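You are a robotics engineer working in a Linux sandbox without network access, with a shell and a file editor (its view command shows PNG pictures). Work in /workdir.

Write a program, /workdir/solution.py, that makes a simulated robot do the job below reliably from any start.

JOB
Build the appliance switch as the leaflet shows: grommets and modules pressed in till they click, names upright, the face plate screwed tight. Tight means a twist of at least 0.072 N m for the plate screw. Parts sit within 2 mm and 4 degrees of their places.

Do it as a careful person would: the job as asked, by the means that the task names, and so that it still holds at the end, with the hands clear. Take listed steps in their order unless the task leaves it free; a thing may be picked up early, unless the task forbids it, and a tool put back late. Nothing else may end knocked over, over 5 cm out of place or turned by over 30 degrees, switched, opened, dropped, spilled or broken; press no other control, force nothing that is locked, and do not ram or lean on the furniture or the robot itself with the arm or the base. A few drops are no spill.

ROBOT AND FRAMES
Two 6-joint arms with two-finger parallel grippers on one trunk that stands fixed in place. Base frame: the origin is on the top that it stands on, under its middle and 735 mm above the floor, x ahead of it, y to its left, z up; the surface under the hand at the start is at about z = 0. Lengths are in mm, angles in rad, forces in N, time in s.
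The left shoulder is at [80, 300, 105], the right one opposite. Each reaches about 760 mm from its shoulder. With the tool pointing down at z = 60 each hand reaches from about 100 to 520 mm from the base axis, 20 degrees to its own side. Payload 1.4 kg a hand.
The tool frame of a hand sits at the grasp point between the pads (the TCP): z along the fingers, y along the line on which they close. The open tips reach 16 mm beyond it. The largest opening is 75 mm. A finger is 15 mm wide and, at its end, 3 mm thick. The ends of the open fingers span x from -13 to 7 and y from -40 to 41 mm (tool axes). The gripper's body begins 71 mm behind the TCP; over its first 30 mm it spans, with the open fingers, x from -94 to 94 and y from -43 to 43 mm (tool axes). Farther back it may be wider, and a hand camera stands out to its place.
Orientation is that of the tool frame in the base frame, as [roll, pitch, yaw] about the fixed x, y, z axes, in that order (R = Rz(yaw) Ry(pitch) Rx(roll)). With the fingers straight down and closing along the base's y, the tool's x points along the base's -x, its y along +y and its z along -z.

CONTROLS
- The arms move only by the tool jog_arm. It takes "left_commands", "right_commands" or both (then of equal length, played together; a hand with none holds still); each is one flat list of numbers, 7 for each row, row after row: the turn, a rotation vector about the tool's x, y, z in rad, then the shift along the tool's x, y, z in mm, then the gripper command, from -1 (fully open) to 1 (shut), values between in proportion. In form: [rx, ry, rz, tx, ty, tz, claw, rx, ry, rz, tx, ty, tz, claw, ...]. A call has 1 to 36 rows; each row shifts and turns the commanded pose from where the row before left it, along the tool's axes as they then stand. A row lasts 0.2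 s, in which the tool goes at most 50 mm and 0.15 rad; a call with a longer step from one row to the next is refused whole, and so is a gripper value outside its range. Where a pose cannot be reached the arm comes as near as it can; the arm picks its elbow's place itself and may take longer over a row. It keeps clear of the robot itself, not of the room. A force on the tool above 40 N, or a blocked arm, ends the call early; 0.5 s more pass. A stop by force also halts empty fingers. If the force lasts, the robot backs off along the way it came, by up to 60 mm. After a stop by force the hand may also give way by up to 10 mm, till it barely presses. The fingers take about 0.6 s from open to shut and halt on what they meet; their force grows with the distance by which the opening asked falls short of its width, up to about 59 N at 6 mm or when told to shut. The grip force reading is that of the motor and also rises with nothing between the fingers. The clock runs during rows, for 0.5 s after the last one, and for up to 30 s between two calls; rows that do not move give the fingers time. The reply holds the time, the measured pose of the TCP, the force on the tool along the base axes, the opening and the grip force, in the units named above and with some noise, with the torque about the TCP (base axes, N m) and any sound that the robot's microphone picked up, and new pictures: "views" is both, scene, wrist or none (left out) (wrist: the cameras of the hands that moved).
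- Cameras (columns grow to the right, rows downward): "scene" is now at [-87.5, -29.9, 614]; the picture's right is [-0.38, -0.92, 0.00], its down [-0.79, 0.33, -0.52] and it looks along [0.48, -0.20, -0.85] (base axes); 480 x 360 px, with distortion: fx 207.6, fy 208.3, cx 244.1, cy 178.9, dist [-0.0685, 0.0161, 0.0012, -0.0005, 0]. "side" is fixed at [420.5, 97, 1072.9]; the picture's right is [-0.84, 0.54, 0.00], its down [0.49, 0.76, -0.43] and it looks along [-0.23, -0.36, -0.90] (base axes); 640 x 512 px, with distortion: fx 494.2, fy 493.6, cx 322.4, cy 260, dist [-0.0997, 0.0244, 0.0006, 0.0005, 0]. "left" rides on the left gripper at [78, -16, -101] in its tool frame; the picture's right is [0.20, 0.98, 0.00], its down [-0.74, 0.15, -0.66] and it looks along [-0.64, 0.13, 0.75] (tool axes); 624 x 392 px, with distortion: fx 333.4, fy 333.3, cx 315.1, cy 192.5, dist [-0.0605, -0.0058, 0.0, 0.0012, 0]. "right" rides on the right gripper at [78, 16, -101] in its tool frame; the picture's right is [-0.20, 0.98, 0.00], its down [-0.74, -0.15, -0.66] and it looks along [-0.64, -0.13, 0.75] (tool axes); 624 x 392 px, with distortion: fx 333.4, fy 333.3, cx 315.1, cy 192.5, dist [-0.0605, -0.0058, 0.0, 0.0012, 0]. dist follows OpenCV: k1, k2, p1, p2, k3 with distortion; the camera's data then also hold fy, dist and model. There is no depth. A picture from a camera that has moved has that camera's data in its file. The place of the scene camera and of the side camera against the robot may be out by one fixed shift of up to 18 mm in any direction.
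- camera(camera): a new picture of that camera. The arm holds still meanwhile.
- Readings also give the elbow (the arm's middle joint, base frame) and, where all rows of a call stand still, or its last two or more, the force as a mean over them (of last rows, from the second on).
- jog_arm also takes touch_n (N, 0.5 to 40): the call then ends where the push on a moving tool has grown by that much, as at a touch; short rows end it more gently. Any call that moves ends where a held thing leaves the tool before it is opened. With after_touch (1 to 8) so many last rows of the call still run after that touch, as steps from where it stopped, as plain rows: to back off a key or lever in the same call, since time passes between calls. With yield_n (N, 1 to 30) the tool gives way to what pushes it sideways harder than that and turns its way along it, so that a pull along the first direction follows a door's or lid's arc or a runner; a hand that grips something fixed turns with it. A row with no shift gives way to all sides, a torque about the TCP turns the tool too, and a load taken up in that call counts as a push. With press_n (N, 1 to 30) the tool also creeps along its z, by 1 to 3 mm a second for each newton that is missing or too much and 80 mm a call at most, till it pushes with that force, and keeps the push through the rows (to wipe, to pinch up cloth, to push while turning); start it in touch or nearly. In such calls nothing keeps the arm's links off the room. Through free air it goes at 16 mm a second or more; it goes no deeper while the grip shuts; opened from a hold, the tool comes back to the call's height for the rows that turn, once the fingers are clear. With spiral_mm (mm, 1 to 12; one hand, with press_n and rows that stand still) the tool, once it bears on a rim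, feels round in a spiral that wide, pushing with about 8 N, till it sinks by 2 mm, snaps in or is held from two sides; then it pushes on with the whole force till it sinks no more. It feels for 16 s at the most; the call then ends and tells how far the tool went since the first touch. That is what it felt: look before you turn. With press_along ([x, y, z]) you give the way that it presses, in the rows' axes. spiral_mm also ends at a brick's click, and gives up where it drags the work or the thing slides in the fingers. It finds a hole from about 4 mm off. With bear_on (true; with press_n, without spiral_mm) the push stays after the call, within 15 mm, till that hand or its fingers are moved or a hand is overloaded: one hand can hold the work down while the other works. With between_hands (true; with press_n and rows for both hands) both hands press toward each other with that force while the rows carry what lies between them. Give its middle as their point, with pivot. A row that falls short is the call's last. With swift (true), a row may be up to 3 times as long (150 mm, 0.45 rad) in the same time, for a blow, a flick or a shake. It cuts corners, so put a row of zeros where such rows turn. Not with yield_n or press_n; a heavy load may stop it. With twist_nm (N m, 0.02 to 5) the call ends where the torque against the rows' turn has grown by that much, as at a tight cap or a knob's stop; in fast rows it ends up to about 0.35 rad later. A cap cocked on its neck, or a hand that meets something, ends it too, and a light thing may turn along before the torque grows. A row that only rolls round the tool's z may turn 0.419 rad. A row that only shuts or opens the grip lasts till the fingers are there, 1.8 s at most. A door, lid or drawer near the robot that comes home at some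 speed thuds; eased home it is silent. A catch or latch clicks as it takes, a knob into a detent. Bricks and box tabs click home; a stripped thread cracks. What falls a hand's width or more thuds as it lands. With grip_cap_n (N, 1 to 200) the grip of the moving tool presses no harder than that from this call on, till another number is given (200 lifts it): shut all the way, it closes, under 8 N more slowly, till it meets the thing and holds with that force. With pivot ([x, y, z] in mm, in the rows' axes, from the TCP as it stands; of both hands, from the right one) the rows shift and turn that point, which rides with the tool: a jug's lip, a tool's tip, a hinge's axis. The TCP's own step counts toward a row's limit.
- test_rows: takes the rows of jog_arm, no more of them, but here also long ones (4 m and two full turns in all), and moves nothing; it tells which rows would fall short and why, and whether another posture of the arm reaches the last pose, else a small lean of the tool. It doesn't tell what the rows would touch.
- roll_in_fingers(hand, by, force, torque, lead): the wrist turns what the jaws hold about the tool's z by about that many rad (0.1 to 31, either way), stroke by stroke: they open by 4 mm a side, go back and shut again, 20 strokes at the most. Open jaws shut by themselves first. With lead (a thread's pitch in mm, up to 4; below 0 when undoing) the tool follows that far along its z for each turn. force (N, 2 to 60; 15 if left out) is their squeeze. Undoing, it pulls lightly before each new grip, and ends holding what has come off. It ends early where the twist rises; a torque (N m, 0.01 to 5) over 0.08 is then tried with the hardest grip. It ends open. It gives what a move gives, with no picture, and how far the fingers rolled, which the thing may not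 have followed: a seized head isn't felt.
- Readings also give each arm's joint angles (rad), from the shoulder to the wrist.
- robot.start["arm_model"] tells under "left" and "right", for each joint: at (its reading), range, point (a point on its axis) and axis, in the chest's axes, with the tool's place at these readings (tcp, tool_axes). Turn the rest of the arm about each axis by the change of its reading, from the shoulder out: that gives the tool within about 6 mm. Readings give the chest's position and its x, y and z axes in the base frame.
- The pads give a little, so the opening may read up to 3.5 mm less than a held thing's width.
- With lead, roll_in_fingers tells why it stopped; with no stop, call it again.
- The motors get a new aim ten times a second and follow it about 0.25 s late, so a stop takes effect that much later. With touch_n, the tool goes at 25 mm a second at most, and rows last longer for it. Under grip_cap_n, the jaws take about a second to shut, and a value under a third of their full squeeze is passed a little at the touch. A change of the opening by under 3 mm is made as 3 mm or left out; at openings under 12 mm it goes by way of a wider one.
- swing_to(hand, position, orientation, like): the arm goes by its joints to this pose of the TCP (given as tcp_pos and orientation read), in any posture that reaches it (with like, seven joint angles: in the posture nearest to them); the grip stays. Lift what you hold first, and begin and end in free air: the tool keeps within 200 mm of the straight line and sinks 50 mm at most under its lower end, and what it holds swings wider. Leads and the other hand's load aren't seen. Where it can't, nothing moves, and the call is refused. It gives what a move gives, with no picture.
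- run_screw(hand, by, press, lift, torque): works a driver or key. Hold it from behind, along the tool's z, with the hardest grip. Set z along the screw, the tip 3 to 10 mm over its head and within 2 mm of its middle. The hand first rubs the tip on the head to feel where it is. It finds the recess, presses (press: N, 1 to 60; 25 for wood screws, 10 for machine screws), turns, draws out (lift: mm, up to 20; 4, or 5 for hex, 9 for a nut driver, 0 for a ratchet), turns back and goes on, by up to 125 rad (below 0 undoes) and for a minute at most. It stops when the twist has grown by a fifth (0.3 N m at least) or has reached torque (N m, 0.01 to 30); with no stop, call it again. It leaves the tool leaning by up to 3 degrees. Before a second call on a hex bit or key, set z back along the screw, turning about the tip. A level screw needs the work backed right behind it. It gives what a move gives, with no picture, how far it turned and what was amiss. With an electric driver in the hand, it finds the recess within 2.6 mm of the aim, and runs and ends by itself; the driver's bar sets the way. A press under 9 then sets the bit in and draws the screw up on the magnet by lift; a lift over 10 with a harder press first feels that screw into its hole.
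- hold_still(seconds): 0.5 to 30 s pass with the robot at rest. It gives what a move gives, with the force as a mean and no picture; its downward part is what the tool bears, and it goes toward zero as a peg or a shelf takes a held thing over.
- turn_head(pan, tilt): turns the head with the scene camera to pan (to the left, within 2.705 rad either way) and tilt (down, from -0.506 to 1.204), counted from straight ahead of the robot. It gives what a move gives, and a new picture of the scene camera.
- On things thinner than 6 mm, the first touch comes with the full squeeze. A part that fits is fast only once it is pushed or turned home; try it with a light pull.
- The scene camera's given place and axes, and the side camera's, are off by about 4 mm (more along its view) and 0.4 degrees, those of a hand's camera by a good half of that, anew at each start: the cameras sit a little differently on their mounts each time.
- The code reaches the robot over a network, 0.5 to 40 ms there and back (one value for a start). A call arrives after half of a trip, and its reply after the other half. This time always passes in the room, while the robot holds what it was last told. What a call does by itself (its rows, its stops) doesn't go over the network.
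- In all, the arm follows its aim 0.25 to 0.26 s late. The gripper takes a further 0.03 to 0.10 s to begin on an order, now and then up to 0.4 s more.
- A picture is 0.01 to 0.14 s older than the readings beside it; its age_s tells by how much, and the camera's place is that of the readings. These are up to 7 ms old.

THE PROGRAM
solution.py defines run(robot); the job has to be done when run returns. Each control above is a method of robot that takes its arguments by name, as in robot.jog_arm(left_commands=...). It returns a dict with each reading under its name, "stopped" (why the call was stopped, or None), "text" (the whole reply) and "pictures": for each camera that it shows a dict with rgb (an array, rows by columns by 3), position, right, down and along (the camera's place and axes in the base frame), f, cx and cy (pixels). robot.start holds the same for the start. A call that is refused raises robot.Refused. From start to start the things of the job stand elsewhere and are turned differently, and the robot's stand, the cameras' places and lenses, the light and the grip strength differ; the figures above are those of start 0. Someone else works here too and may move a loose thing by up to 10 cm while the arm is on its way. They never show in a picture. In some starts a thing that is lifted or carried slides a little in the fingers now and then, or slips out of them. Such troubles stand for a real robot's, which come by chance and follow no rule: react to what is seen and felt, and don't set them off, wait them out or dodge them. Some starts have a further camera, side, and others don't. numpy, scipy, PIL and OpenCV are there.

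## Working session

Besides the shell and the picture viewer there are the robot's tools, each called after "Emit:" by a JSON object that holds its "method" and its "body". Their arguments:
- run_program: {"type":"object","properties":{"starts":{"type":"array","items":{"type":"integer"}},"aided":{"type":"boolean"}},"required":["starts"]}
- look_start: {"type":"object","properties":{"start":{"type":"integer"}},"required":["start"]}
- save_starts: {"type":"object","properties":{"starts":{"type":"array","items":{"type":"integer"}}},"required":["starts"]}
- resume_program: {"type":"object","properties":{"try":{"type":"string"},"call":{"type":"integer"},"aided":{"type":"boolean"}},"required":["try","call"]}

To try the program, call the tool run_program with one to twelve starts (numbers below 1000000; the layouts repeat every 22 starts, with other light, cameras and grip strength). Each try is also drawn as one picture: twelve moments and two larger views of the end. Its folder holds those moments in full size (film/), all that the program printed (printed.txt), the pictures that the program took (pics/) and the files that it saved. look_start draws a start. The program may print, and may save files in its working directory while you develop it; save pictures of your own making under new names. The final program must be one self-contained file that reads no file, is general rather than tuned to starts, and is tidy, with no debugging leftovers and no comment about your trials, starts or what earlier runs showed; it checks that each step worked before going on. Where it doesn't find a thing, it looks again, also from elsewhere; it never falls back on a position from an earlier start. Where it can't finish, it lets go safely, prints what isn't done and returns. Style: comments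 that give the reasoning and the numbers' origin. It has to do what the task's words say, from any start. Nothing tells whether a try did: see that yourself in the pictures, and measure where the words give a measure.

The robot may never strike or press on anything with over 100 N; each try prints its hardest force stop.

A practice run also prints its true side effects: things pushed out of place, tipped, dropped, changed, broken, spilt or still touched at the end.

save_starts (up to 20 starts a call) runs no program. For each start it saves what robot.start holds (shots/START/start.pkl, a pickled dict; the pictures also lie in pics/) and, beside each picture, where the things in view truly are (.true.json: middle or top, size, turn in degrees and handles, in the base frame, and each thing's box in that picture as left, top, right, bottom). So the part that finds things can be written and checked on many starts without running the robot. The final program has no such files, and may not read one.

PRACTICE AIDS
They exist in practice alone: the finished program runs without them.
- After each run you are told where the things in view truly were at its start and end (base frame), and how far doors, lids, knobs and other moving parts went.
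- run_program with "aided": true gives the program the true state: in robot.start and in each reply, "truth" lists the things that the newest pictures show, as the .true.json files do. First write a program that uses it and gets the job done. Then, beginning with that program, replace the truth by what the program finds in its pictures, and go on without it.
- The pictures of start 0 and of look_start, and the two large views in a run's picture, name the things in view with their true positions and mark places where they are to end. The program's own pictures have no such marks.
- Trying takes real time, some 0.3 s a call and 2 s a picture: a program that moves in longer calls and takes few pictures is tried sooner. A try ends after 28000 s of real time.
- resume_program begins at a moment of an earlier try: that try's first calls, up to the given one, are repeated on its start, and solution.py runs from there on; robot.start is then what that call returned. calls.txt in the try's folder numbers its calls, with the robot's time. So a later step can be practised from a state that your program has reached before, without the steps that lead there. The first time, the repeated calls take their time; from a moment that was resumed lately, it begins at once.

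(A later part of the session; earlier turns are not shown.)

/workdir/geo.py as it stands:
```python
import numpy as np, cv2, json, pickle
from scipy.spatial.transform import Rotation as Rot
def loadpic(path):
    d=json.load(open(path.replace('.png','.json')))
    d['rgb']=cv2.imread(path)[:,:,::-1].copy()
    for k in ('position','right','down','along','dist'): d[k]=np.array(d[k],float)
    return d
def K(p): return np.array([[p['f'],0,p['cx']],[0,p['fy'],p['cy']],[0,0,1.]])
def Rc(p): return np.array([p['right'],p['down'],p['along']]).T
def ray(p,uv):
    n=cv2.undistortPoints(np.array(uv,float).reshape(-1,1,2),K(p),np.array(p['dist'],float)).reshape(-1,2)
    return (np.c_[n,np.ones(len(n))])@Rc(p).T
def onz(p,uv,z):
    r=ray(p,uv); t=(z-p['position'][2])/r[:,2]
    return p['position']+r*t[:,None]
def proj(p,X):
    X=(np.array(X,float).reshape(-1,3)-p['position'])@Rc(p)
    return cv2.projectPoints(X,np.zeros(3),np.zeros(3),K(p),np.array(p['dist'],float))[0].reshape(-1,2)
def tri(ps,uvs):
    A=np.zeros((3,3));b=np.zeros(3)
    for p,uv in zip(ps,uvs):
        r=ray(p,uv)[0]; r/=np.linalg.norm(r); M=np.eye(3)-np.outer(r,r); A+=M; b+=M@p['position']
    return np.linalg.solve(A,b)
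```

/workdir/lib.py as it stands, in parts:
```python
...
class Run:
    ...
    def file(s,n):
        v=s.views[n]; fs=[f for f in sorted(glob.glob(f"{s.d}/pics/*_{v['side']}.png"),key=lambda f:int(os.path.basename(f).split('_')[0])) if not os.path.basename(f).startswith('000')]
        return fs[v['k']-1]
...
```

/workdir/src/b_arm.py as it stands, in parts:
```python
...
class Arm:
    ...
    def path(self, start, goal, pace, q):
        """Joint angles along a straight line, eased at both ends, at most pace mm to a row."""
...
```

```bash
cd /workdir && cat src/e_eye.py excal.py ex6.py dev.py lib.py
```

```text
# ---------------------------------------------------------------------------------------------
# The hand camera, and the calibration of camera and joints against the box
# ---------------------------------------------------------------------------------------------

# The camera's place on the tool, and its right, down and forward axes, from the robot's data.
MOUNT = pose((78, 16, -101), Rotation.from_matrix(np.transpose(
    [(-0.20, 0.98, 0.00), (-0.74, -0.15, -0.66), (-0.64, -0.13, 0.75)])).as_matrix())


class Eye:
    """Takes pictures and knows where they truly were taken from.

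    The hand's true pose differs from the reading mainly by a fixed offset in each joint. These
    offsets, the camera's seat and the box's place are solved together from pictures of the
    fingers (which give the seat) and of the box (which stands level on the table).
    """

    def __init__(self, arm):
        self.arm, self.mount, self.box = arm, MOUNT, None
        self.sightings = []         # (joint readings or None, fitted pose in the camera, weights)

    def picture(self):
        reply = self.arm.robot.camera(camera=self.arm.side)
        return reply["pictures"][self.arm.side]

    def look(self):
        view = View(self.picture(), self.arm.tool @ self.mount)
        view.q = self.arm.q
        for hull in hand_hulls(self.arm.opening):
            view.cover(apply(self.arm.tool, hull))
        return view

    def note(self, view, fit, q, floor):
        """Keeps a fit for the calibration; floor is what no fit can beat (play in the joints)."""
        covariance = np.linalg.inv(fit.known + 1e-6 * np.eye(6))
        seen = inverse(view.camera) @ fit.pose
        lever = np.array([to_step(inverse(seen) @ from_step(step) @ seen) for step in np.diag(floor)])
        weights = np.linalg.cholesky(np.linalg.inv(covariance + lever.T @ lever)).T
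        self.sightings.append((q, seen, weights))

    def note_fingers(self):
        view = View(self.picture(), self.mount)
        fit = Fit(view, finger_edges(self.arm.opening, self.mount[:3, 3]), np.eye(4),
                  [2.5] * 3 + [0.005] * 3, (10, 8, 6, 4, 3, 2))
        if fit.match > 0.6:
            self.note(view, fit, None, [0.1] * 3 + [1e-3] * 3)
            self.solve()
        return fit

    def note_box(self, view, fit):
        self.box = fit.pose if self.box is None else self.box
        self.note(view, fit, view.q, [0.4] * 3 + [2.5e-3] * 3)
        self.solve()

    def solve(self):
        box = np.eye(4) if self.box is None else self.box
        # Joints are out by up to some degrees, the camera's seat by 2 mm and a third of a degree.
        spread = np.array([0.002] + [0.03] * 5 + [2.5] * 3 + [0.006] * 3)

        def misses(x):
            mount, out = MOUNT @ from_step(x[6:12]), [x[:12] / spread]
            for q, seen, weights in self.sightings:
                thing = np.eye(4) if q is None else (
                    inverse(self.arm.chain.forward(q + x[:6])[0]) @ flat(x[12], x[13], 0, x[14]))
                out.append(weights @ to_step(inverse(seen) @ inverse(mount) @ thing))
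            return np.concatenate(out)

        x = np.r_[self.arm.offsets, to_step(inverse(MOUNT) @ self.mount), box[:2, 3], yaw_of(box)]
        result = optimize.least_squares(misses, x, x_scale=np.r_[spread, 5, 5, 0.02],
                                        loss="soft_l1", f_scale=2.0, max_nfev=15)
        x = result.x
        self.misses = result.fun
        self.arm.offsets, self.mount = x[:6], MOUNT @ from_step(x[6:12])
        if self.box is not None:
            self.box = flat(x[12], x[13], 0, x[14])


def find_box(view, around):
    """Finds the box with a camera that may still be tilted by some degrees from its reading."""
    camera, fits = view.camera, []
    for pitch, roll in itertools.product(np.radians([-4, 0, 4]), repeat=2):
        view.camera = pose(camera[:3, 3], turn([roll, pitch, 0]) @ camera[:3, :3])
        for _, T in search(view, BOX, around, 130, np.radians(np.arange(-45, 45, 3)), cell=4, least=0):
            # The box is nearly square; its top is the side with the red stripe.
            T = max((T @ flat(yaw=k * np.pi / 2) for k in range(4)), key=lambda T: redness(view, T))
            fit = Fit(view, BOX, T, [20] * 3 + [0.1] * 3, (14, 10, 8, 6, 4, 3, 2))
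            fit.pose = camera @ inverse(view.camera) @ fit.pose
            fits.append(fit)
    view.camera = camera
    fits = [fit for fit in fits if fit.match > 0.55 and fit.shown > 0.4 and redness(view, fit.pose) > 0.5]
    return max(fits, key=lambda fit: fit.match, default=None)


def redness(view, box):
    """The share of the stripe's places in view that are red."""
    points = np.array([(94, y, 20) for y in range(-96, 97, 4)], float)
    points = points[~BOX.hides(points, apply(inverse(box), view.camera[:3, 3]))]
    colours = view.colours(apply(box, points)) if len(points) else np.zeros((0, 3))
    red = colours[:, 0] - colours[:, 1] > 2 * abs(colours[:, 1] - colours[:, 2]) + 0.06
    return red.sum() / max(len(colours), 4)
def calibrate(arm,eye):
    f=eye.note_fingers(); arm.anchor(); arm.claw=1
    arm.move(at_height(arm.tool,140),hand_at(*(arm.axis+250*heading(-0.6)),145,-0.6),hand_at(*(arm.axis+[270,0]),150,0.0))
    v=eye.look(); f=find_box(v,flat(*(arm.axis+[280,0]))); note('box',f.match,f.shown,s6(to_step(f.pose))); eye.note_box(v,f)
    for x,y,z,yaw,lean in [(-140,30,145,-.3,0),(-40,-40,140,-1.5,0),(40,0,125,-1.6,0),(60,0,190,0,.35),(0,40,140,1.5,0),(-70,60,125,1.2,0),(-100,-60,200,.2,.2),(0,-20,110,-1.57,0)]:
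        G=eye.box@hand_at(x,y,z,yaw,lean); arm.move(G); e=gap(G,arm.tool)
        v=eye.look(); f=Fit(v,BOX,eye.box,[5]*3+[.03]*3,(12,8,6,4,3,2)); note(round(f.match,2),round(f.shown,2),s6(to_step(inverse(eye.box)@f.pose)),'move',s6(e)); eye.note_box(v,f)
    note('off',arm.offsets*1e3,'box',s6(to_step(eye.box)),'mount',s6(to_step(inverse(MOUNT)@eye.mount)),'rms',np.std(eye.misses))
KIND={'module':dict(shape=MODULE,width=38,tips=22.5,top=34,z=0,gap=14),'grommet':dict(shape=GROMMET,width=26,tips=9.5,top=16,z=0,gap=16),
      'yoke':dict(shape=YOKE,width=48,tips=2,top=8,z=18,gap=14),'plate':dict(shape=PLATE,width=24.4,tips=3.5,top=8,z=18,gap=16)}
def travel(arm,G,z=105):
    T=arm.tool; up=[arm.leaned(at_height(hand_at(*T[:3,3],yaw_of(T)+np.pi),z))] if T[2,3]<z-3 else []
    over=[arm.leaned(at_height(G,z))] if G[2,3]<z-3 else []
    arm.move(*up,*over,arm.leaned(G))
def pick(arm,eye,kind,T,yaw):
    K=KIND[kind]; arm.claw=1-(K['width']+K['gap'])/37.5
    grasp=lambda T:T@hand_at(0,0,K['tips']+TIPS,yaw)
    travel(arm,moved(grasp(T),z=45))
    v=eye.look(); yaws=[0] if kind=='grommet' else np.radians([-6,-3,0,3,6])
    F=search(v,K['shape'],T,90 if kind=='grommet' else 15,yaws,1.5); f=Fit(v,K['shape'],F[0][1],[4,4,1.5,.005,.005,.15]); note(kind,'found',round(f.match,2),s6(gap(f.pose,T)))
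    T=flat(*f.pose[:3,3],0 if kind=='grommet' else yaw_of(f.pose)); up=K['top']-K['tips']+8
    arm.move(arm.leaned(moved(grasp(T),z=up)))
    v=eye.look(); f=Fit(v,K['shape'],T,[4,4,1.5,.005,.005,.15]); note(' near',round(f.match,2),s6(gap(f.pose,T)))
    T=flat(*f.pose[:3,3],0 if kind=='grommet' else yaw_of(f.pose)); G=arm.leaned(grasp(T))
    arm.move(moved(G,z=up/2),G,pace=15); e=gap(G,arm.tool); n=arm.robot.n
    if abs(e[:3]).max()>1.: arm.settle(G,within=.6 ,tries=3)
    note(' at grasp',s6(e),s6(gap(G,arm.tool)),arm.robot.n-n)
    before=arm.tool; arm.grip(0); note(' grip',arm.opening,arm.reply['right_grip_force'],s6(gap(arm.tool,before)))
    held=inverse(arm.tool)@T; held[1,3]=0
    arm.move(arm.leaned(moved(grasp(T),z=30)),pace=20)
    v=eye.look(); f=Fit(v,K['shape'],arm.tool@held,[2,2,1,.03,.03,.05],(8,6,4,3,2)); note(' held',round(f.match,2),round(f.shown,2),s6(to_step(inverse(arm.tool@held)@f.pose)),arm.opening,arm.reply['right_ft_force'])
    return inverse(arm.tool)@f.pose
def place(arm,eye,kind,held,spot,rim,scene,force,work=None):
    K=KIND[kind]; shape=K['shape']; foot=held[:3,3]
    entry=lambda box:at_height(box@spot,rim+box[2,3])
    if kind=='grommet': spot=spot[0]@inverse(flat(yaw=wrap(yaw_of(inverse(held))+np.pi)))@flat(yaw=spot[1])
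    travel(arm,moved(entry(eye.box),z=14)@inverse(held),z=72+K['tips']+TIPS+10)
    for k in range(4):
        v=eye.look(); f=Fit(v,shape,arm.tool@held,[2,2,1,.03,.03,.05],(8,6,4,3,2)); d=to_step(inverse(arm.tool@held)@f.pose)
        if np.linalg.norm(d[:3])>1.2: held=inverse(arm.tool)@f.pose
        v.cover(apply(f.pose,shape.points)); b=Fit(v,scene,eye.box,[1.5]*3+[.006]*3,(6,4,3,2))
        G=entry(b.pose)@inverse(held); foot=held[:3,3]
        note(' hover',round(f.match,2),s6(d),'box',round(b.match,2),round(b.shown,2),s6(gap(entry(b.pose),entry(eye.box))),'goal',s6(gap(G,G0)) if k else ''); G0=G
        n=arm.robot.n
        ok=arm.settle(G,foot,above=8,afresh=k==0); note(' settle',ok,arm.robot.n-n)
        if arm.robot.n==n or k==2: break
    def where(): return s6(gap(arm.tool@held,b.pose@spot))
    arm.sink((arm.tool@held)[2,3]-entry(b.pose)[2,3]+4.5,foot); note(' sunk',where(),'rim',rim-spot[2,3],arm.reply['right_ft_force'],arm.heard)
    if (arm.tool@held)[2,3]>entry(b.pose)[2,3]-2:
        arm.sink(3,foot); note(' sunk more',where())
    if (arm.tool@held)[2,3]>entry(b.pose)[2,3]-2:
        q=arm.q+arm.sag+arm.lag_for([0,0,-3],foot)
        arm.send([q+arm.lag_for(np.r_[heading(a*np.pi/3)*(1+a/9),0],foot) for a in range(18)]+[q]); note(' wiggled',where(),arm.heard)
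    if (arm.tool@held)[2,3]>entry(b.pose)[2,3]-2: raise Failed('blocked')
    S=moved(b.pose@spot,z=4.5 if kind=='plate' else 0)@inverse(held); arm.move(S,pace=8,learn=False); note(' down',where(),arm.reply['right_ft_force'],arm.heard)
    for F in force:
        if arm.heard: break
        arm.ramp(arm.joints_for(at_height(S,arm.tool[2,3]),arm.q)+arm.sag+arm.lag_for([0,0,-F],foot),3); note(' push',F,where(),arm.reply['right_ft_force'],arm.heard)
    arm.heard=''
    arm.ramp(arm.q+arm.sag,3); note(' eased',where())
    arm.grip(K['width']+(3 if kind=='plate' else 6)); arm.move(moved(arm.tool,z=12),pace=10,learn=False); arm.move(at_height(S,110))
    v=eye.look(); b=Fit(v,scene,eye.box,[1.5]*3+[.006]*3); f=Fit(v,shape,b.pose@spot,[2,2,3,.03,.03,.05],front=Shape((scene,b.pose))); note(' result',round(f.match,2),round(f.shown,2),s6(gap(f.pose,b.pose@spot)))
    return Shape((scene,np.eye(4)),(shape,spot))
def run(robot):
    arm=Arm(robot,'right'); eye=Eye(arm); calibrate(arm,eye)
    truth=robot.start['truth']; truth=truth['things'] if isinstance(truth,dict) else truth
    def get(name): return [flat(*t['centre'][:2],t['foot_top_z'][0],0 if 'grom' in name else np.radians(t['yaw']+90)) for t in truth if name in t['name']]
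    pickle.dump((arm.offsets,eye.mount,eye.box,eye.sightings),open('cal.pkl','wb'))
    scene=BOX
    for T,h,yaw in zip(get('grommet'),HOLES,(-1.57,1.57)):
        held=pick(arm,eye,'grommet',T,-1.); scene=place(arm,eye,'grommet',held,(flat(*h,FLOOR-FLANGE[0]),yaw),FLOOR,scene,(10,15,19,23,27,31,35))
    for T,x in zip(get('yoke'),ROWS):
        held=pick(arm,eye,'yoke',T,np.pi/2); scene=place(arm,eye,'yoke',held,flat(x,0,LEDGE),59,scene,(5,))
    for i,name in ((3,'tap'),(2,'hood'),(1,'hob'),(0,'oven'),(7,'wine'),(6,'dish'),(5,'freezer'),(4,'fridge')):
        held=pick(arm,eye,'module',get(name)[0],-np.pi/2); scene=place(arm,eye,'module',held,flat(ROWS[i//4],WINDOWS[i%4],56-BEZEL[0]),56,scene,(10,15,19,23,27,31,35))
    held=pick(arm,eye,'plate',get('plate')[0],np.pi/2); scene=place(arm,eye,'plate',held,flat(0,0,RIM),68,scene,())


# ---- development wrapper
import pickle,time,traceback,builtins
np.set_printoptions(suppress=True,precision=2,linewidth=200)
LOG=[];VIEWS=[]
class Rec:
    def __init__(s,r): s._r=r; s.start=r.start; s.Refused=r.Refused; s.n=0; s.npic={}
    def __getattr__(s,name):
        f=getattr(s._r,name)
        def call(**kw):
            s.n+=1; rep=f(**kw)
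            for k in rep.get('pictures',{}): s.npic[k]=s.npic.get(k,0)+1
            LOG.append((name,kw,{k:v for k,v in rep.items() if k!='pictures'})); return rep
        return call
_look=Eye.look
def look(s,*a,**k):
    v=_look(s,*a,**k); v.n=len(VIEWS)
    VIEWS.append(dict(side=s.arm.side,call=s.arm.robot.n,k=s.arm.robot.npic[s.arm.side],camera=v.camera,tool=s.arm.tool,q=s.arm.q,opening=s.arm.opening,box=s.box)); return v
Eye.look=look
_send=Arm.send
def send(s,aims,**k):
    q0=s.q; a0=s.aim
    try: _send(s,aims,**k)
    finally: MOVES.append((s.robot.n,q0,a0,s.aim,s.q,s.sag.copy(),len(aims)))
MOVES=[]; Arm.send=send
def s6(d): return (np.asarray(d)*[1,1,1,1e3,1e3,1e3]).round(1)
def note(*a):
    t=next((r['time'] for n,k,r in LOG[::-1] if 'time' in r),0)
    NOTES.write(f'[{len(LOG)} v{len(VIEWS)-1} {t:.0f}s] '+' '.join(str(x) for x in a)+'\n'); NOTES.flush()
_run=run
def run(robot):
    global NOTES
    NOTES=open('notes.txt','w')
    try: _run(Rec(robot))
    except Exception: print(traceback.format_exc()[-1500:])
    finally: pickle.dump(dict(log=LOG,views=VIEWS,moves=MOVES,start={k:v for k,v in robot.start.items() if k!='pictures'}),open('log.pkl','wb'))
import glob as _g
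for _f in sorted(_g.glob('/workdir/src/[a-z]_*.py')): exec(compile(open(_f).read(),_f,'exec'))
import pickle,time,json
np.set_printoptions(suppress=True,precision=2,linewidth=200)
def draw(view,shape,T,sc=2,im=None,col=(0,255,0),front=None):
    if im is None:
        im=(view.image[:,:,::-1]*255).astype(np.uint8).copy(); im[view.free==0]=im[view.free==0]//2+np.array([60,0,0],np.uint8)
        im=cv2.resize(im,None,fx=sc,fy=sc,interpolation=cv2.INTER_CUBIC)
    if shape is None: return im
    i=view.visible(shape,T,front)
    a=view.project(apply(T,shape.points[i]+shape.along[i]*.3));b=view.project(apply(T,shape.points[i]-shape.along[i]*.3))
    for p,q in zip(a,b): cv2.line(im,tuple((((p+.5)*sc-.5)*16).astype(int)),tuple((((q+.5)*sc-.5)*16).astype(int)),col,1,cv2.LINE_AA,4)
    return im
def tile(ims,cols,fn):
    ims=list(ims)
    h=max(i.shape[0] for i in ims); w=max(i.shape[1] for i in ims)
    ims=[cv2.copyMakeBorder(i,0,h-i.shape[0],0,w-i.shape[1],0) for i in ims]
    while len(ims)%cols: ims.append(ims[0]*0)
    cv2.imwrite(fn,np.vstack([np.hstack(ims[r:r+cols]) for r in range(0,len(ims),cols)]))
class Fake:
    def __init__(s,start): s.start=start; s.pic=start['pictures']['right']
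    def camera(s,camera): return {'pictures':{'right':s.pic}}
import glob,os
from geo import loadpic
class Run:
    def __init__(s,d):
        s.d=d if '/' in d else sorted(glob.glob(f'/workdir/runs/{d}*'))[-1]; s.__dict__.update(pickle.load(open(s.d+'/log.pkl','rb')))
    def file(s,n):
        v=s.views[n]; fs=[f for f in sorted(glob.glob(f"{s.d}/pics/*_{v['side']}.png"),key=lambda f:int(os.path.basename(f).split('_')[0])) if not os.path.basename(f).startswith('000')]
        return fs[v['k']-1]
    def view(s,n):
        d=s.views[n]; v=View(loadpic(s.file(n)),d['camera']); v.q=d['q']; v.tool=d['tool']; v.opening=d['opening']; v.box=d['box']
        for h in hand_hulls(d['opening']): v.cover(apply(d['tool'],h))
        return v
def bundle(obs,mk,d,free,rounds=(3,2,2,1.5)):
    """obs: list of [view, guess, spread, front]; mk(d)->Shape"""
    d=dict(d); Ts=[o[1] for o in obs]
    for reach in rounds:
        sh=mk(d); ms=[]
        for o,T in zip(obs,Ts):
            i=o[0].visible(sh,T,o[3]); ms.append((i,*o[0].edges(apply(T,sh.points[i]),sh.along[i]@T[:3,:3].T,reach)))
        for it in range(3):
            sh=mk(d); shs=[mk({**d,k:d[k]+.01}) for k in free]; nf=len(free); N=nf+6*len(obs); A=1e-3*np.eye(N); b=np.zeros(N); rs=[]
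            for k,(o,T,(i,n,m,c)) in enumerate(zip(obs,Ts,ms)):
                f=lambda T,P:((o[0].project(apply(T,P[i]))-m)*n).sum(1)
                r=f(T,sh.points); J=np.zeros((len(r),nf+6)); ix=np.r_[:nf,nf+6*k:nf+6*k+6]
                for a,s2 in enumerate(shs): J[:,a]=(f(T,s2.points)-r)/.01
                for a,e in enumerate([.01]*3+[1e-4]*3): J[:,nf+a]=(f(T@from_step(np.eye(6)[a]*e),sh.points)-r)/e
                w=np.clip((c-.015)/.08,0,1)/(1+(r/(.2*reach))**2)/.16; A[np.ix_(ix,ix)]+=J.T@(J*w[:,None]); b[ix]+=J.T@(w*r); rs.append((i,r))
                p=1/np.square(o[2]); A[ix[nf:],ix[nf:]]+=p; b[ix[nf:]]+=p*to_step(inverse(o[1])@T)
            x=-np.linalg.solve(A,b)
            for a,k in enumerate(free): d[k]+=x[a]
            Ts=[T@from_step(x[nf+6*k:nf+6*k+6]) for k,T in enumerate(Ts)]
    print({k:round(float(d[k]),2) for k in free},'median miss',np.median(abs(np.concatenate([r for i,r in rs]))).round(2))
    return d,Ts
def sheet(obs,Ts,sh,fn,sc,size,cols,n):
    ims=[]
    for o,T in list(zip(obs,Ts))[::max(1,len(obs)//n)][:n]:
        im=draw(o[0],sh,T,sc,front=o[3]); c=o[0].project(apply(T,sh.points)).mean(0)*sc; ims.append(cv2.getRectSubPix(im,size,(round(c[0]),round(c[1]))))
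    tile(ims,cols,fn)
def s6(d): return (np.asarray(d)*[1,1,1,1e3,1e3,1e3]).round(1)
```

```bash
cd /workdir && ls runs; d=$(ls -d runs/013*); echo $d; ls $d $d/film; cat $d/notes.txt | cut -c1-220 | tail -50
```

```text
003_start9
004_start0
005_start0
006_start0
007_start1
007_start2
007_start3
007_start4
008_start0
009_start2
010_start2
011_start0
012_start0
013_start0
runs/013_start0
runs/013_start0:
cal.pkl
calls.txt
film
film.png
log.pkl
notes.txt
pics
printed.txt
solution.py

runs/013_start0/film:
00_0s.png
01_13s.png
02_25s.png
03_40s.png
04_51s.png
05_62s.png
06_81s.png
07_91s.png
08_105s.png
09_120s.png
10_133s.png
11_149s.png
[4 v0 5s] box 0.954225352112676 0.6977886977886978 [ 353.5 -296.9    0.7  -12.5    9.   -37.7]
[6 v1 9s] 0.97 0.67 [-2.  -6.   1.2 -2.9 -1.6 -2.9] move [-0.8 -0.1 -1.2  2.1 -0.9 -0.7]
[8 v2 13s] 0.93 0.48 [ 1.6 -1.6  0.1 -2.5 -1.9 -5. ] move [ 0.5  0.7  0.7  2.5  0.4 -2.3]
[10 v3 14s] 0.96 0.62 [ 0.9  0.8  0.5  4.7 -1.9  1.4] move [ 1.9 -1.4 -1.4 -0.2  2.2  3.3]
[12 v4 19s] 0.69 0.15 [ 0.3 -0.8  2.1 -8.2 31.2 -0. ] move [-1.6  0.5  1.4  3.  -0.7  3.4]
[14 v5 24s] 1.0 0.49 [ 0.3  0.7 -0.2  5.5  3.2  4.4] move [ 0.8  0.   1.9 -3.4 -7.6  2.9]
[16 v6 26s] 0.96 0.57 [ 0.6  1.2 -0.1  5.6 -1.9  0.9] move [-0.   2.4 -0.7  1.5 -5.3 -0.1]
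[18 v7 29s] 0.95 0.8 [ 0.7 -2.   0.2 -3.3 -2.5 -4.6] move [-0.4 -0.4 -0.7  5.9 -4.4 -1.6]
[20 v8 34s] 0.96 0.47 [ 0.2  0.8 -0.1 -1.  -1.2  2.5] move [ 0.5  1.9  0.7  3.8  1.  -1.7]
[20 v8 34s] off [  0.    -4.96   9.01 -11.19 -12.82 -46.19] box [ 355.9 -294.1    0.     0.     0.     7.7] mount [-1.9 -0.2 -0.4 -2.7  0.   4. ] rms 2.090473316404671
[22 v9 37s] grommet found 0.78 [  1.   -2.4  -0.2  -0.    0.3 -91.3]
[24 v10 38s]  near 0.88 [  0.1  -0.4  -0.5   0.6  -0.5 -11.5]
[29 v10 50s]  at grasp [-0.3 -0.5 -1.4  1.   2.3 -0.8] [ 0.1 -1.1 -0.2 -1.7 -1.5  0.7] 4
[30 v10 52s]  grip 24.4 59.0 [-0.2 -0.   0.1  0.1  0.1  1.5]
[32 v11 53s]  held 0.91 0.77 [ -0.5   0.1   0.5 -11.1   8.3  -0.1] 24.4 [-2.9, 2.1, -3.7]
[34 v12 56s]  hover 0.93 [ 0.1  0.1 -0.   3.2 -4.7  0. ] box 0.93 0.66 [ 0.1  0.7 -0.   2.6 -1.2  0.1] goal 
[35 v12 59s]  settle True 1
[36 v13 59s]  hover 0.91 [ 0.1  0.3  0.3  8.7 -8.9 -0.1] box 0.95 0.63 [ 0.1 -0.4  0.4  1.4 -0.4 -1.9] goal [-0.  -1.   0.4 -1.2  0.8 -2.1]
[39 v13 68s]  settle True 3
[40 v14 68s]  hover 0.91 [ 0.1  0.4  0.4  6.  -9.9 -0. ] box 0.92 0.64 [ 0.3 -0.6  0.4  3.2 -0.7 -2.3] goal [ 0.2 -0.2  0.1  1.8 -0.3 -0.4]
[40 v14 68s]  settle True 0
[41 v14 69s]  sunk [-0.8  0.5  4.7 -7.2  6.9 -0. ] rim 7.0 [-0.5, -0.2, 1.3] 
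[42 v14 70s]  down [-0.4 -1.2  1.4 -5.4  1.4 -2.6] [0.0, 0.5, 2.7] 
[43 v14 72s]  push 10 [ -2.1  -1.9  -1.5 -12.2  11.   -1. ] [-4.0, 0.1, 5.9] 
[44 v14 73s]  push 15 [ -1.1  -2.9  -3.  -13.9   8.5  -3.2] [1.3, 0.3, 11.6] snap
[45 v14 74s]  eased [-0.7 -1.1 -1.7 -7.1  7.8 -7.2]
[49 v15 77s]  result 0.9 0.81 [-0.3 -1.  -2.3  7.5  4.8 -0.6]
[51 v16 81s] grommet found 0.8 [  0.4  -3.3  -0.8  -0.5   0.1 -18. ]
[53 v17 82s]  near 0.88 [-0.3  0.4  0.9  0.6  0.1  0.4]
[58 v17 94s]  at grasp [-0.1  0.2 -3.   1.4  1.8  0. ] [-1.8  2.  -1.   7.3  9.8  3.2] 4
[59 v17 96s]  grip 24.9 59.1 [ 0.2 -0.  -0.1 -0.6 -0.8  0.3]
[61 v18 97s]  held 0.87 0.84 [-0.5  0.1  0.2 -6.   7.3  0.1] 24.9 [-3.6, 2.4, -3.9]
[64 v19 106s]  hover 0.85 [ 0.  -0.1 -0.1 -1.9 -4.4 -0. ] box 0.93 0.67 [ 0.1  0.1  0.   2.5 -0.9  0.9] goal 
[65 v19 109s]  settle True 1
[66 v20 109s]  hover 0.86 [ 0.1 -0.2 -0.2 -2.4 -6.7  0.3] box 0.83 0.64 [-0.4 -1.3  0.3  2.6 -0.4 -3.1] goal [-0.5 -1.3  0.3  0.1  0.5 -4. ]
[70 v20 120s]  settle True 4
[71 v21 120s]  hover 0.84 [ 0.1  0.  -0.   5.5 -2.6  0.1] box 0.9 0.64 [ 0.1 -1.1  0.3  1.9 -1.8 -1.4] goal [ 0.4  0.2  0.  -0.7 -1.4  1.7]
[72 v21 123s]  settle True 1
[73 v21 124s]  sunk [-1.   0.2  4.6 -7.1  9.1 -2.5] rim 7.0 [-3.0, 0.3, 0.5] 
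[74 v21 125s]  down [-0.3 -0.   0.9  0.7  3.9  3.8] [2.0, 2.1, 3.2] 
[75 v21 126s]  push 10 [-0.8  2.3 -1.   4.2  4.3  6.3] [1.7, -0.1, 7.2] 
[76 v21 128s]  push 15 [-0.9  1.4 -1.4  5.3  4.8  2.7] [0.2, 0.4, 12.8] 
[77 v21 129s]  push 19 [-1.   2.4 -2.7  5.7  4.9  5.5] [-1.4, -0.7, 15.2] snap
[78 v21 130s]  eased [-0.2  1.6 -1.2 -1.1 -1.6  7. ]
[82 v22 133s]  result 0.93 0.81 [-0.   0.8 -2.2 -5.5 10.1  0.4]
[84 v23 137s] yoke found 0.99 [-1.9  1.3  2.5  6.5  4.4  7.1]
[86 v24 138s]  near 0.95 [-0.1  0.2 -0.4 10.5  3.   1.3]
[88 v24 142s]  at grasp [ 0.3 -0.1 -1.2 -3.   0.9 -3.7] [ 0.5  0.  -0.4  0.2  3.5 -0.7] 1
[89 v24 144s]  grip 47.3 59.1 [ 0.3 -0.2 -0.  -0.4  0.2 -1.5]
[91 v25 145s]  held 0.99 0.83 [ 0.1 -0.7 -3.4 12.4  1.   0.1] 47.1 [-0.1, -0.3, -2.3]
```

View /workdir/start0/pics/000_side.png

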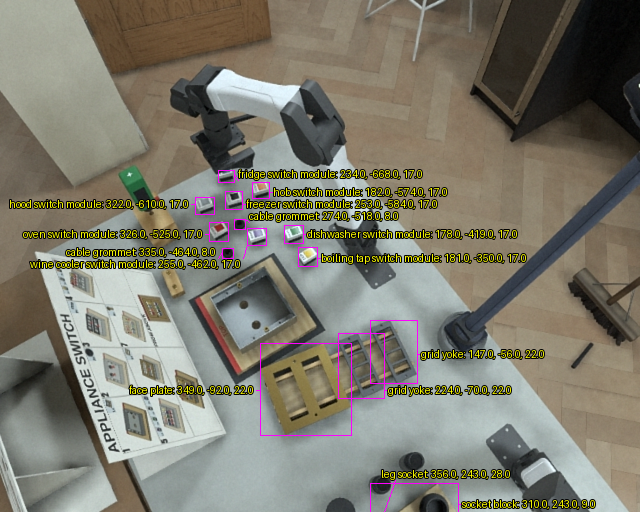

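View /workdir/start0/pics/000_scene.png

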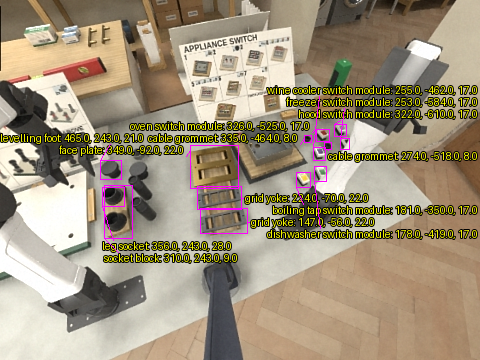

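View /workdir/runs/013_start0/film.png

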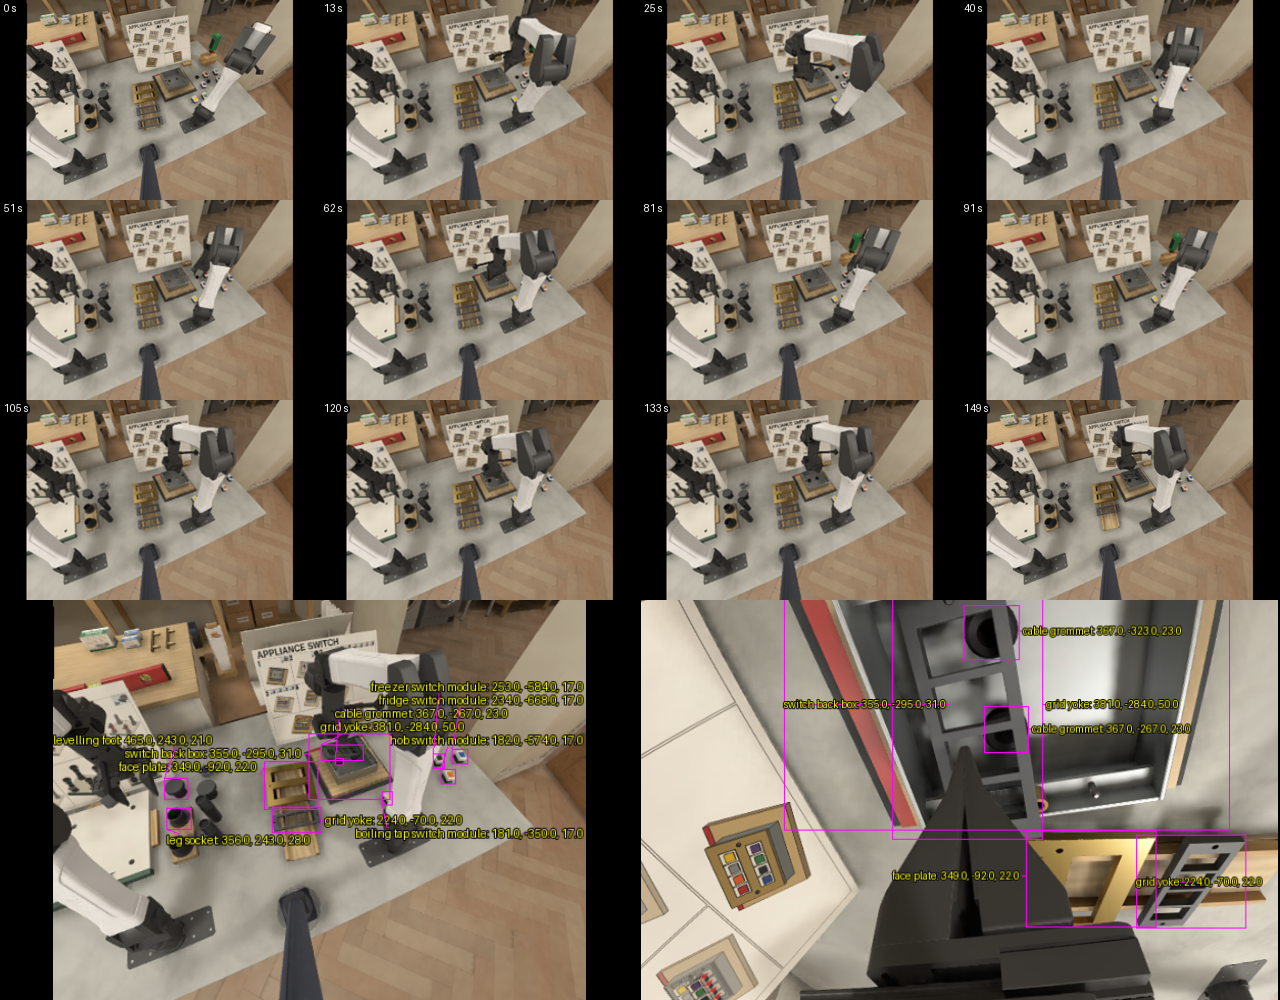

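```bash
cd /workdir && cat runs/012_start0/notes.txt | cut -c1-200 | grep -v -E "settle|push|hover" | sed -n 10,200p | head -90; cat mont.py crop.py
```

```text
[20 v8 34s] off [  0.    -5.39   9.93 -11.1  -12.5  -45.88] box [ 355.7 -294.1    0.     0.     0.     7.9] mount [-1.9 -0.2 -0.4 -2.5 -0.3  4. ] rms 0.8056574938446802
[26 v11 48s] grommet found 0.76 [   1.8    0.    -1.2   -1.8   -1.2 -164.7]
[28 v12 50s]  near 0.77 [ -0.   -1.7  -2.   -1.3  -0.7 110.2]
[33 v12 62s]  at grasp [-0.1  0.6 -1.2  3.2 -1.8  1.2] [ 1.   0.5  0.2  2.7 -1.9 -2.8] 4
[34 v12 63s]  grip 24.6 58.7 [-0.   0.6 -0.4  2.3  1.2  0.8]
[36 v13 64s]  held 0.78 0.78 [  0.7  -2.   -1.3 -22.2 -23.6  -0.4] 24.6 [0.7, -0.2, -4.0]
[41 v15 73s]  sunk [-1.2  0.9  5.2 -3.6  6.6  6.4] rim 8.0 [-6.6, 1.3, -1.1] []
[43 v16 74s]  down [-0.6 -0.6  1.3 -1.7  5.7  0.4] [0.7, 0.6, 2.0] []
[48 v16 80s]  eased [-0.2 -0.6  1.4 -0.5  1.3 -2.5]
[52 v17 83s]  result 0.63 1.0 [  0.2   0.7   1.4 -26.8  12.1   1.5]
[54 v18 87s] grommet found 0.77 [  -0.2   -2.5   -1.1   -2.    -1.5 -151.3]
[56 v19 88s]  near 0.7 [ 0.5 -0.9 -1.8 -1.  -0.2 96.2]
[61 v19 100s]  at grasp [-0.6 -0.1 -6.3 -1.   1.6  3.2] [  1.1  -1.1   1.3 -11.3  -7.7  -0.3] 4
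[62 v19 101s]  grip 24.9 59.1 [ 0.1  0.2 -0.3 -0.8 -1.   0.3]
[64 v20 103s]  held 0.83 0.76 [  0.1  -1.3  -1.3 -35.5 -22.8  -0.3] 24.9 [0.0, 0.4, -2.3]
[70 v22 116s]  sunk [-0.8 -0.3  6.8 -0.5  4.5 -2.2] rim 8.0 [-1.9, 0.3, 0.8] []
[72 v23 118s]  sunk more [-0.6  0.2  6.2 -0.5  4.8 -2.5]
[73 v23 122s]  wiggled [-3.6  1.6  2.6  7.8 16.2 -4.2] []
[74 v23 123s]  down [ 1.2 -0.1  1.4  1.1 -3.2  1. ] [0.4, 1.6, 2.5] []
[79 v23 128s]  eased [ 1.  -0.1  1.4  3.8 -4.5 -0.6]
[83 v24 132s]  result 0.59 1.0 [-0.  -0.2  1.2 24.5 -5.1  0.1]
[85 v25 136s] yoke found 1.0 [-2.3  1.2  2.3  8.   4.7  6.4]
[87 v26 137s]  near 0.97 [-0.2 -0.2 -0.1  9.9  4.1  2.3]
[88 v26 139s]  at grasp [-0.5 -0.7 -0.1  2.5  6.2  3.3] [-0.5 -0.7 -0.1  2.5  6.2  3.3] 0
[89 v26 140s]  grip 47.3 58.2 [-0.9  0.2 -0.   2.3  8.5  7.5]
[91 v27 142s]  held 0.98 0.82 [ 0.   0.2 -0.1 12.3 16.5  4.4] 47.3 [0.8, -3.6, -4.4]
[99 v29 158s]  sunk [ -0.   -1.2   9.7   3.6  -0.5 -10.7] rim 11.0 [-3.6, -0.9, -0.2] []
[101 v30 160s]  sunk more [  0.3  -1.1   9.6   3.9  -1.8 -10.6]
[102 v30 164s]  wiggled [-0.1  0.4  7.5 13.8  1.  -9.7] []
[103 v30 165s]  down [ 0.1  0.4  2.3  9.1 -3.5 -4.8] [1.4, -0.9, 1.4] []
[105 v30 167s]  eased [-0.3 -0.   0.2  9.9  0.8 -4.8]
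[109 v31 171s]  result 0.99 0.84 [-0.2  0.4  0.2  0.7  1.7 -2.4]
[111 v32 174s] yoke found 1.0 [-2.3  2.   1.9  6.   3.1  6.8]
[113 v33 175s]  near 0.97 [ 0.5 -0.2 -0.3  8.7  3.6  2.6]
[116 v33 182s]  at grasp [ 0.7  0.6 -1.2 -2.5  1.3  1.7] [-0.5  0.2  0.1  5.   2.5  1.2] 2
[117 v33 184s]  grip 47.3 59.1 [-0.7  0.2  0.1 -1.3  0.1  2.7]
[119 v34 185s]  held 0.97 0.83 [ 0.  -0.5  0.3 10.5 11.1  0.4] 47.3 [-0.5, 0.0, -2.5]
[125 v36 196s]  sunk [-0.3 -1.   9.5  0.6  8.8  0.7] rim 11.0 [-0.9, 0.2, 1.3] []
[127 v37 197s]  sunk more [-0.1 -1.5  9.4  0.8  7.7 -1.6]
[128 v37 201s]  wiggled [-0.8  0.2  6.8  6.7 13.  -3.3] []
[129 v37 202s]  down [ 0.3 -0.4  0.7  3.9  2.5 -3. ] [3.1, -0.5, 1.1] []
[131 v37 205s]  eased [ 0.1 -1.5  0.4  6.5  3.9 -7.1]
[135 v38 208s]  result 0.99 0.83 [ 0.3 -0.8  0.1  3.9  0.4 -2.3]
[138 v39 218s] module found 0.96 [ 0.7 -1.4 -0.9 -6.1 -0.4  9.6]
[140 v40 218s]  near 0.92 [ 0.2  0.6  0.2 -5.3 -1.3  4.9]
[145 v40 231s]  at grasp [-0.5  2.  -0.4 -2.2 -2.5  2.6] [ 0.9  0.4 -0.5  2.8  7.  -3.7] 4
[146 v40 232s]  grip 37.2 58.8 [ 0.3  0.2  0.  -0.4 -0.6  0.2]
[148 v41 233s]  held 0.9 0.8 [ -0.2  -0.3   0.6  -6.8 -12.5   8. ] 37.2 [-1.3, -1.6, -4.2]
[157 v43 252s]  sunk [ 0.1  0.6 16.8 -5.   5.1  2.4] rim 18.4 [-0.6, -0.3, 1.6] []
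[159 v44 253s]  sunk more [ 0.2  0.5 16.6 -4.9  5.6  1.2]
[160 v44 258s]  wiggled [ -1.1  -0.5  13.7 -12.5  10.3   0.3] []
[161 v44 259s]  down [ 0.3 -0.9  5.6 -0.5 -0.2 -5.3] [3.0, -0.4, 5.5] []
[166 v44 265s]  eased [-0.6 -0.7  0.3  0.4  0.4 -7. ]
[170 v45 268s]  result 0.95 0.76 [  0.9  -0.3   1.1 -18.4 -27.7   5.9]
[172 v46 272s] module found 0.98 [ 1.2 -2.4  1.4 -8.6  1.7  3.6]
[174 v47 273s]  near 0.98 [ 0.2  1.  -0.5 -7.5  0.8  1.8]
[179 v47 285s]  at grasp [ 0.3  1.  -2.2  2.   1.5 -1.8] [  1.   -3.9   1.9 -16.2  -5.5  -3.7] 4
[180 v47 287s]  grip 37.0 58.9 [ 0.5 -1.5  0.5 -3.5 -4.8 -1.9]
[182 v48 288s]  held 0.88 0.79 [ -0.1  -0.8   0.6  -1.4 -10.4   2.7] 37.0 [2.5, -3.3, -3.3]
[191 v50 308s]  sunk [ 0.1  1.2 17.  -1.5 -3.8 -0.3] rim 18.4 [-1.3, 0.1, 1.7] []
[193 v51 309s]  sunk more [-0.3  0.9 16.3 -0.9 -0.9 -1.5]
[194 v51 311s]  down [ 0.3 -1.   6.2 -4.  -7.8 -0.3] [1.4, -0.5, 6.8] []
[199 v51 316s]  eased [-0.3 -0.7  0.3 -4.4 -2.3 -2.9]
[203 v52 320s]  result 0.97 0.75 [ -0.   -0.3   0.7 -20.8   6.9   1.4]
[205 v53 324s] module found 0.86 [-0.5 -2.1  1.1 -7.   0.1  7.7]
[207 v54 324s]  near 0.8 [-0.1 -0.2  0.3 -5.2 -0.1 -1.3]
[209 v54 329s]  at grasp [ 1.4  1.6 -2.2  0.5 -1.5  0.5] [-0.5  0.4  0.2  0.7  2.9  3.1] 1
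[210 v54 330s]  grip 37.2 59.0 [-0.2  0.1  0.2  1.   0.7  2.8]
[212 v55 332s]  held 0.83 0.81 [ -0.1   0.8   0.    5.3 -16.3   2. ] 37.2 [0.1, 2.0, -3.9]
[217 v57 341s]  sunk [  0.2   1.5  16.9  -0.8 -11.2  16.8] rim 18.4 [-1.2, 0.2, -0.5] []
[219 v58 342s]  sunk more [  0.2   0.8  16.7   1.  -10.2  13.5]
[220 v58 347s]  wiggled [ 0.7 -0.8 14.4 -2.1 -9.5 13.1] []
[221 v58 348s]  down [  1.3  -0.4   8.6  -2.7 -13.    7.4] [-2.2, 0.5, 6.4] []
[226 v58 354s]  eased [-0.3 -0.5  1.9 -2.8 -2.3 14.8]
[230 v59 356s]  result 0.98 0.78 [ 0.4 -0.2  1.5 -4.3 13.2 -0.5]
[232 v60 360s] module found 0.96 [ 8.5 -3.8 -0.  -8.4 -0.9 54.1]
[234 v61 361s]  near 0.86 [ 1.   1.8  0.2 -7.3 -1.5 11. ]
[239 v61 374s]  at grasp [ 1.7 -0.2 -1.7  3.2  1.   3.4] [ 0.8 -0.2  0.3 -3.6 -3.5  0.4] 4
[240 v61 375s]  grip 37.2 59.4 [-0.3 -0.4  0.1 -0.4 -0.1 -1. ]
[242 v62 376s]  held 0.83 0.81 [  0.1  -1.2   0.1  -6.8 -17.3  -0. ] 37.2 [-0.8, 0.6, -3.4]
[249 v64 391s]  sunk [ 0.4  1.1 16.9  5.2 -0.4 -3.2] rim 18.4 [-1.4, 0.0, 0.1] []
[251 v65 392s]  sunk more [ 0.   0.6 15.9  5.2  4.2 -5. ]
[252 v65 393s]  down [ 0.6  0.8  4.6  0.3 -1.2  3.5] [4.0, 0.3, 7.7] []
[257 v65 399s]  eased [ 0.1  0.9 -0.3 -1.8  1.4  4.1]
[261 v66 402s]  result 0.98 0.76 [  1.1  -0.2   1.1 -22.4 -22.2   8.1]
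[263 v67 405s] module found 0.94 [-0.  -1.8 -1.  -6.8  0.8  3.1]
[265 v68 406s]  near 0.94 [-0.   0.1  0.4 -8.9 -0.1  2.7]
[269 v68 416s]  at grasp [-0.3  1.  -0.9  2.1 -0.4 -0.1] [ 0.  -0.   0.4 -3.6 -5.2  3.6] 3
[270 v68 418s]  grip 37.0 58.4 [-0.1 -0.3 -0.1 -0.6 -0.8  0.9]
[272 v69 419s]  held 0.85 0.79 [  0.1  -0.1   0.4 -13.5 -14.5   5.1] 37.0 [0.2, -1.0, -2.1]
import sys,cv2,numpy as np
# mont.py out cols scale files...
out,cols,sc=sys.argv[1],int(sys.argv[2]),float(sys.argv[3])
ims=[]
for f in sys.argv[4:]:
    im=cv2.imread(f); im=cv2.resize(im,None,fx=sc,fy=sc,interpolation=cv2.INTER_CUBIC if sc>=1 else cv2.INTER_AREA)
    cv2.putText(im,f.split('/')[-1][:-4],(4,16),0,0.55,(0,0,255),2); ims.append(im)
h=max(i.shape[0] for i in ims); w=max(i.shape[1] for i in ims)
ims=[cv2.copyMakeBorder(i,0,h-i.shape[0],0,w-i.shape[1],0) for i in ims]
while len(ims)%cols: ims.append(np.zeros((h,w,3),np.uint8))
cv2.imwrite(out,np.vstack([np.hstack(ims[r:r+cols]) for r in range(0,len(ims),cols)]))
import sys,cv2,numpy as np
# crop.py out scale cols file:x0,y0,x1,y1 ...
out,sc,cols=sys.argv[1],float(sys.argv[2]),int(sys.argv[3])
ims=[]
for a in sys.argv[4:]:
    f,b=a.split(':'); x0,y0,x1,y1=map(int,b.split(','))
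    im=cv2.resize(cv2.imread(f)[y0:y1,x0:x1],None,fx=sc,fy=sc,interpolation=cv2.INTER_CUBIC)
    for x in range((x0+19)//20*20,x1,20):
        X=int((x-x0+.5)*sc); cv2.line(im,(X,0),(X,8),(0,255,255),1); cv2.putText(im,str(x),(X-12,20),0,0.4,(0,255,255),1)
    for y in range((y0+19)//20*20,y1,20):
        Y=int((y-y0+.5)*sc); cv2.line(im,(0,Y),(8,Y),(0,255,255),1); cv2.putText(im,str(y),(10,Y+4),0,0.4,(0,255,255),1)
    ims.append(im)
h=max(i.shape[0] for i in ims); w=max(i.shape[1] for i in ims)
ims=[cv2.copyMakeBorder(i,0,h-i.shape[0],0,w-i.shape[1],0) for i in ims]
while len(ims)%cols: ims.append(np.zeros((h,w,3),np.uint8))
cv2.imwrite(out,np.vstack([np.hstack(ims[r:r+cols]) for r in range(0,len(ims),cols)]))
```

```bash
cd /workdir && ls runs/005_start0/pics | tail -14; python3 - <<'E'
from lib import *
r=Run('012'); print(r.file(25),r.file(27),r.file(32),len(r.views))
E
python3 mont.py v/a.png 3 0.8 runs/005_start0/pics/10[0-8]_right.png
```

```text
099_right.json
099_right.png
100_right.json
100_right.png
101_right.json
101_right.png
104_right.json
104_right.png
105_right.json
105_right.png
106_right.json
106_right.png
108_right.json
108_right.png
/workdir/runs/012_start0/pics/104_right.png /workdir/runs/012_start0/pics/111_right.png /workdir/runs/012_start0/pics/135_right.png 101
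```

View /workdir/v/a.png

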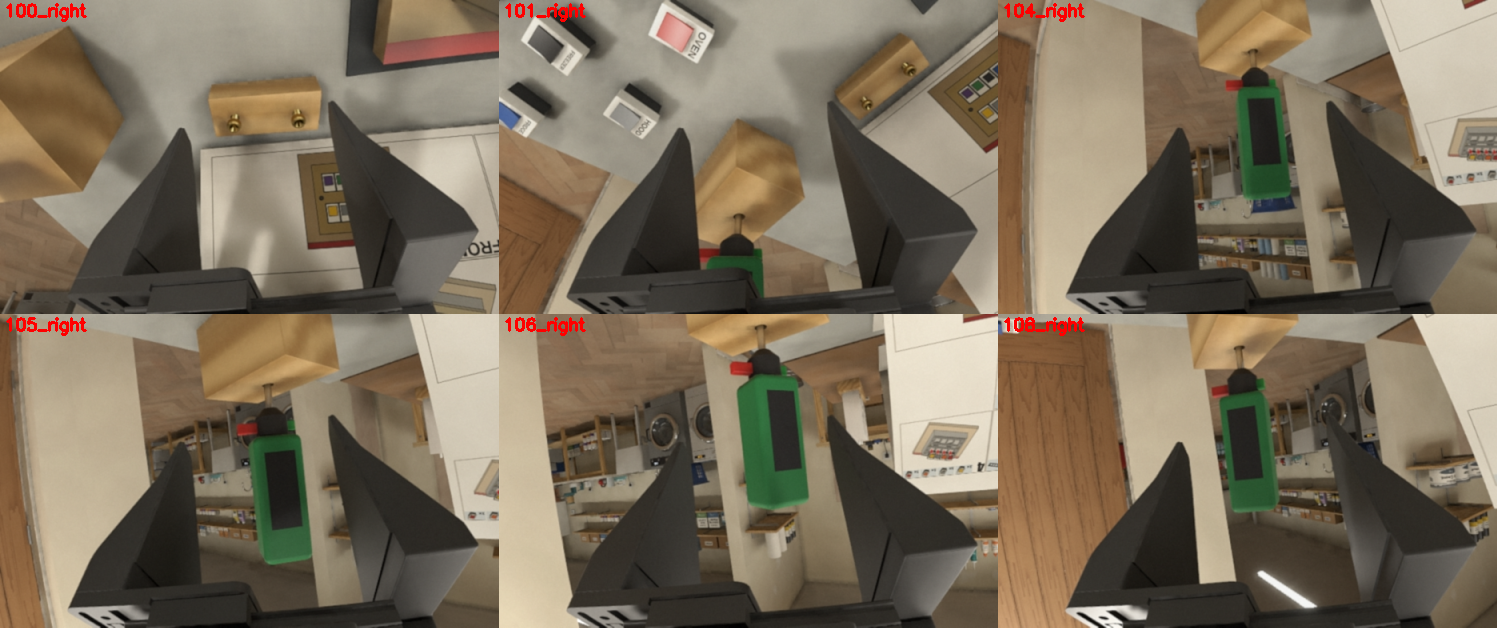

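```bash
cd /workdir && ls v | head -80; ls runs/00[1-4]*/pics | head -80; python3 - <<'E'
import json
t=json.load(open('/workdir/shots/0/pics/000_side.true.json')) if __import__('os').path.exists('/workdir/shots/0/pics/000_side.true.json') else None
print(str(t)[:600])
E
```

```text
a.png
b.png
c.png
grommet.png
module.png
plate.png
scenes0.png
scenes1.png
yoke.png
runs/003_start9/pics:
000_left.json
000_left.png
000_right.json
000_right.png
000_scene.json
000_scene.png
000_side.json
000_side.png

runs/004_start0/pics:
000_left.json
000_left.png
000_right.json
000_right.png
000_scene.json
000_scene.png
000_side.json
000_side.png
001_right.json
001_right.png
001_scene.json
001_scene.png
002_right.json
002_right.png
002_scene.json
002_scene.png
003_right.json
003_right.png
004_right.json
004_right.png
005_right.json
005_right.png
006_right.json
006_right.png
008_right.json
008_right.png
009_right.json
009_right.png
010_right.json
010_right.png
011_right.json
011_right.png
{'time_s': 0.0, 'things': [{'name': 'grid yoke', 'centre': [147.0, -56.0, 22.0], 'size': [131.0, 48.0, 8.0], 'yaw': -100.0, 'tilt': 0, 'foot_top_z': [18.0, 26.0], 'box': [370, 320, 417, 383]}, {'name': 'grid yoke', 'centre': [224.0, -70.0, 22.0], 'size': [131.0, 48.0, 8.0], 'yaw': -100.0, 'tilt': 0, 'foot_top_z': [18.0, 26.0], 'box': [338, 333, 384, 398]}, {'name': 'face plate', 'centre': [349.0, -92.0, 22.0], 'size': [146.0, 146.0, 8.0], 'yaw': -100.0, 'tilt': 0, 'foot_top_z': [18.0, 26.0], 'box': [260, 343, 351, 435]}, {'name': 'cable grommet', 'centre': [335.0, -464.0, 8.0], 'size': [26.0, 
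```

```bash
cd /workdir && python3 mont.py v/a.png 4 0.6 $(ls runs/005_start0/pics/*_right.png | head -28 | tail -20)
```

```text
(no output)
```

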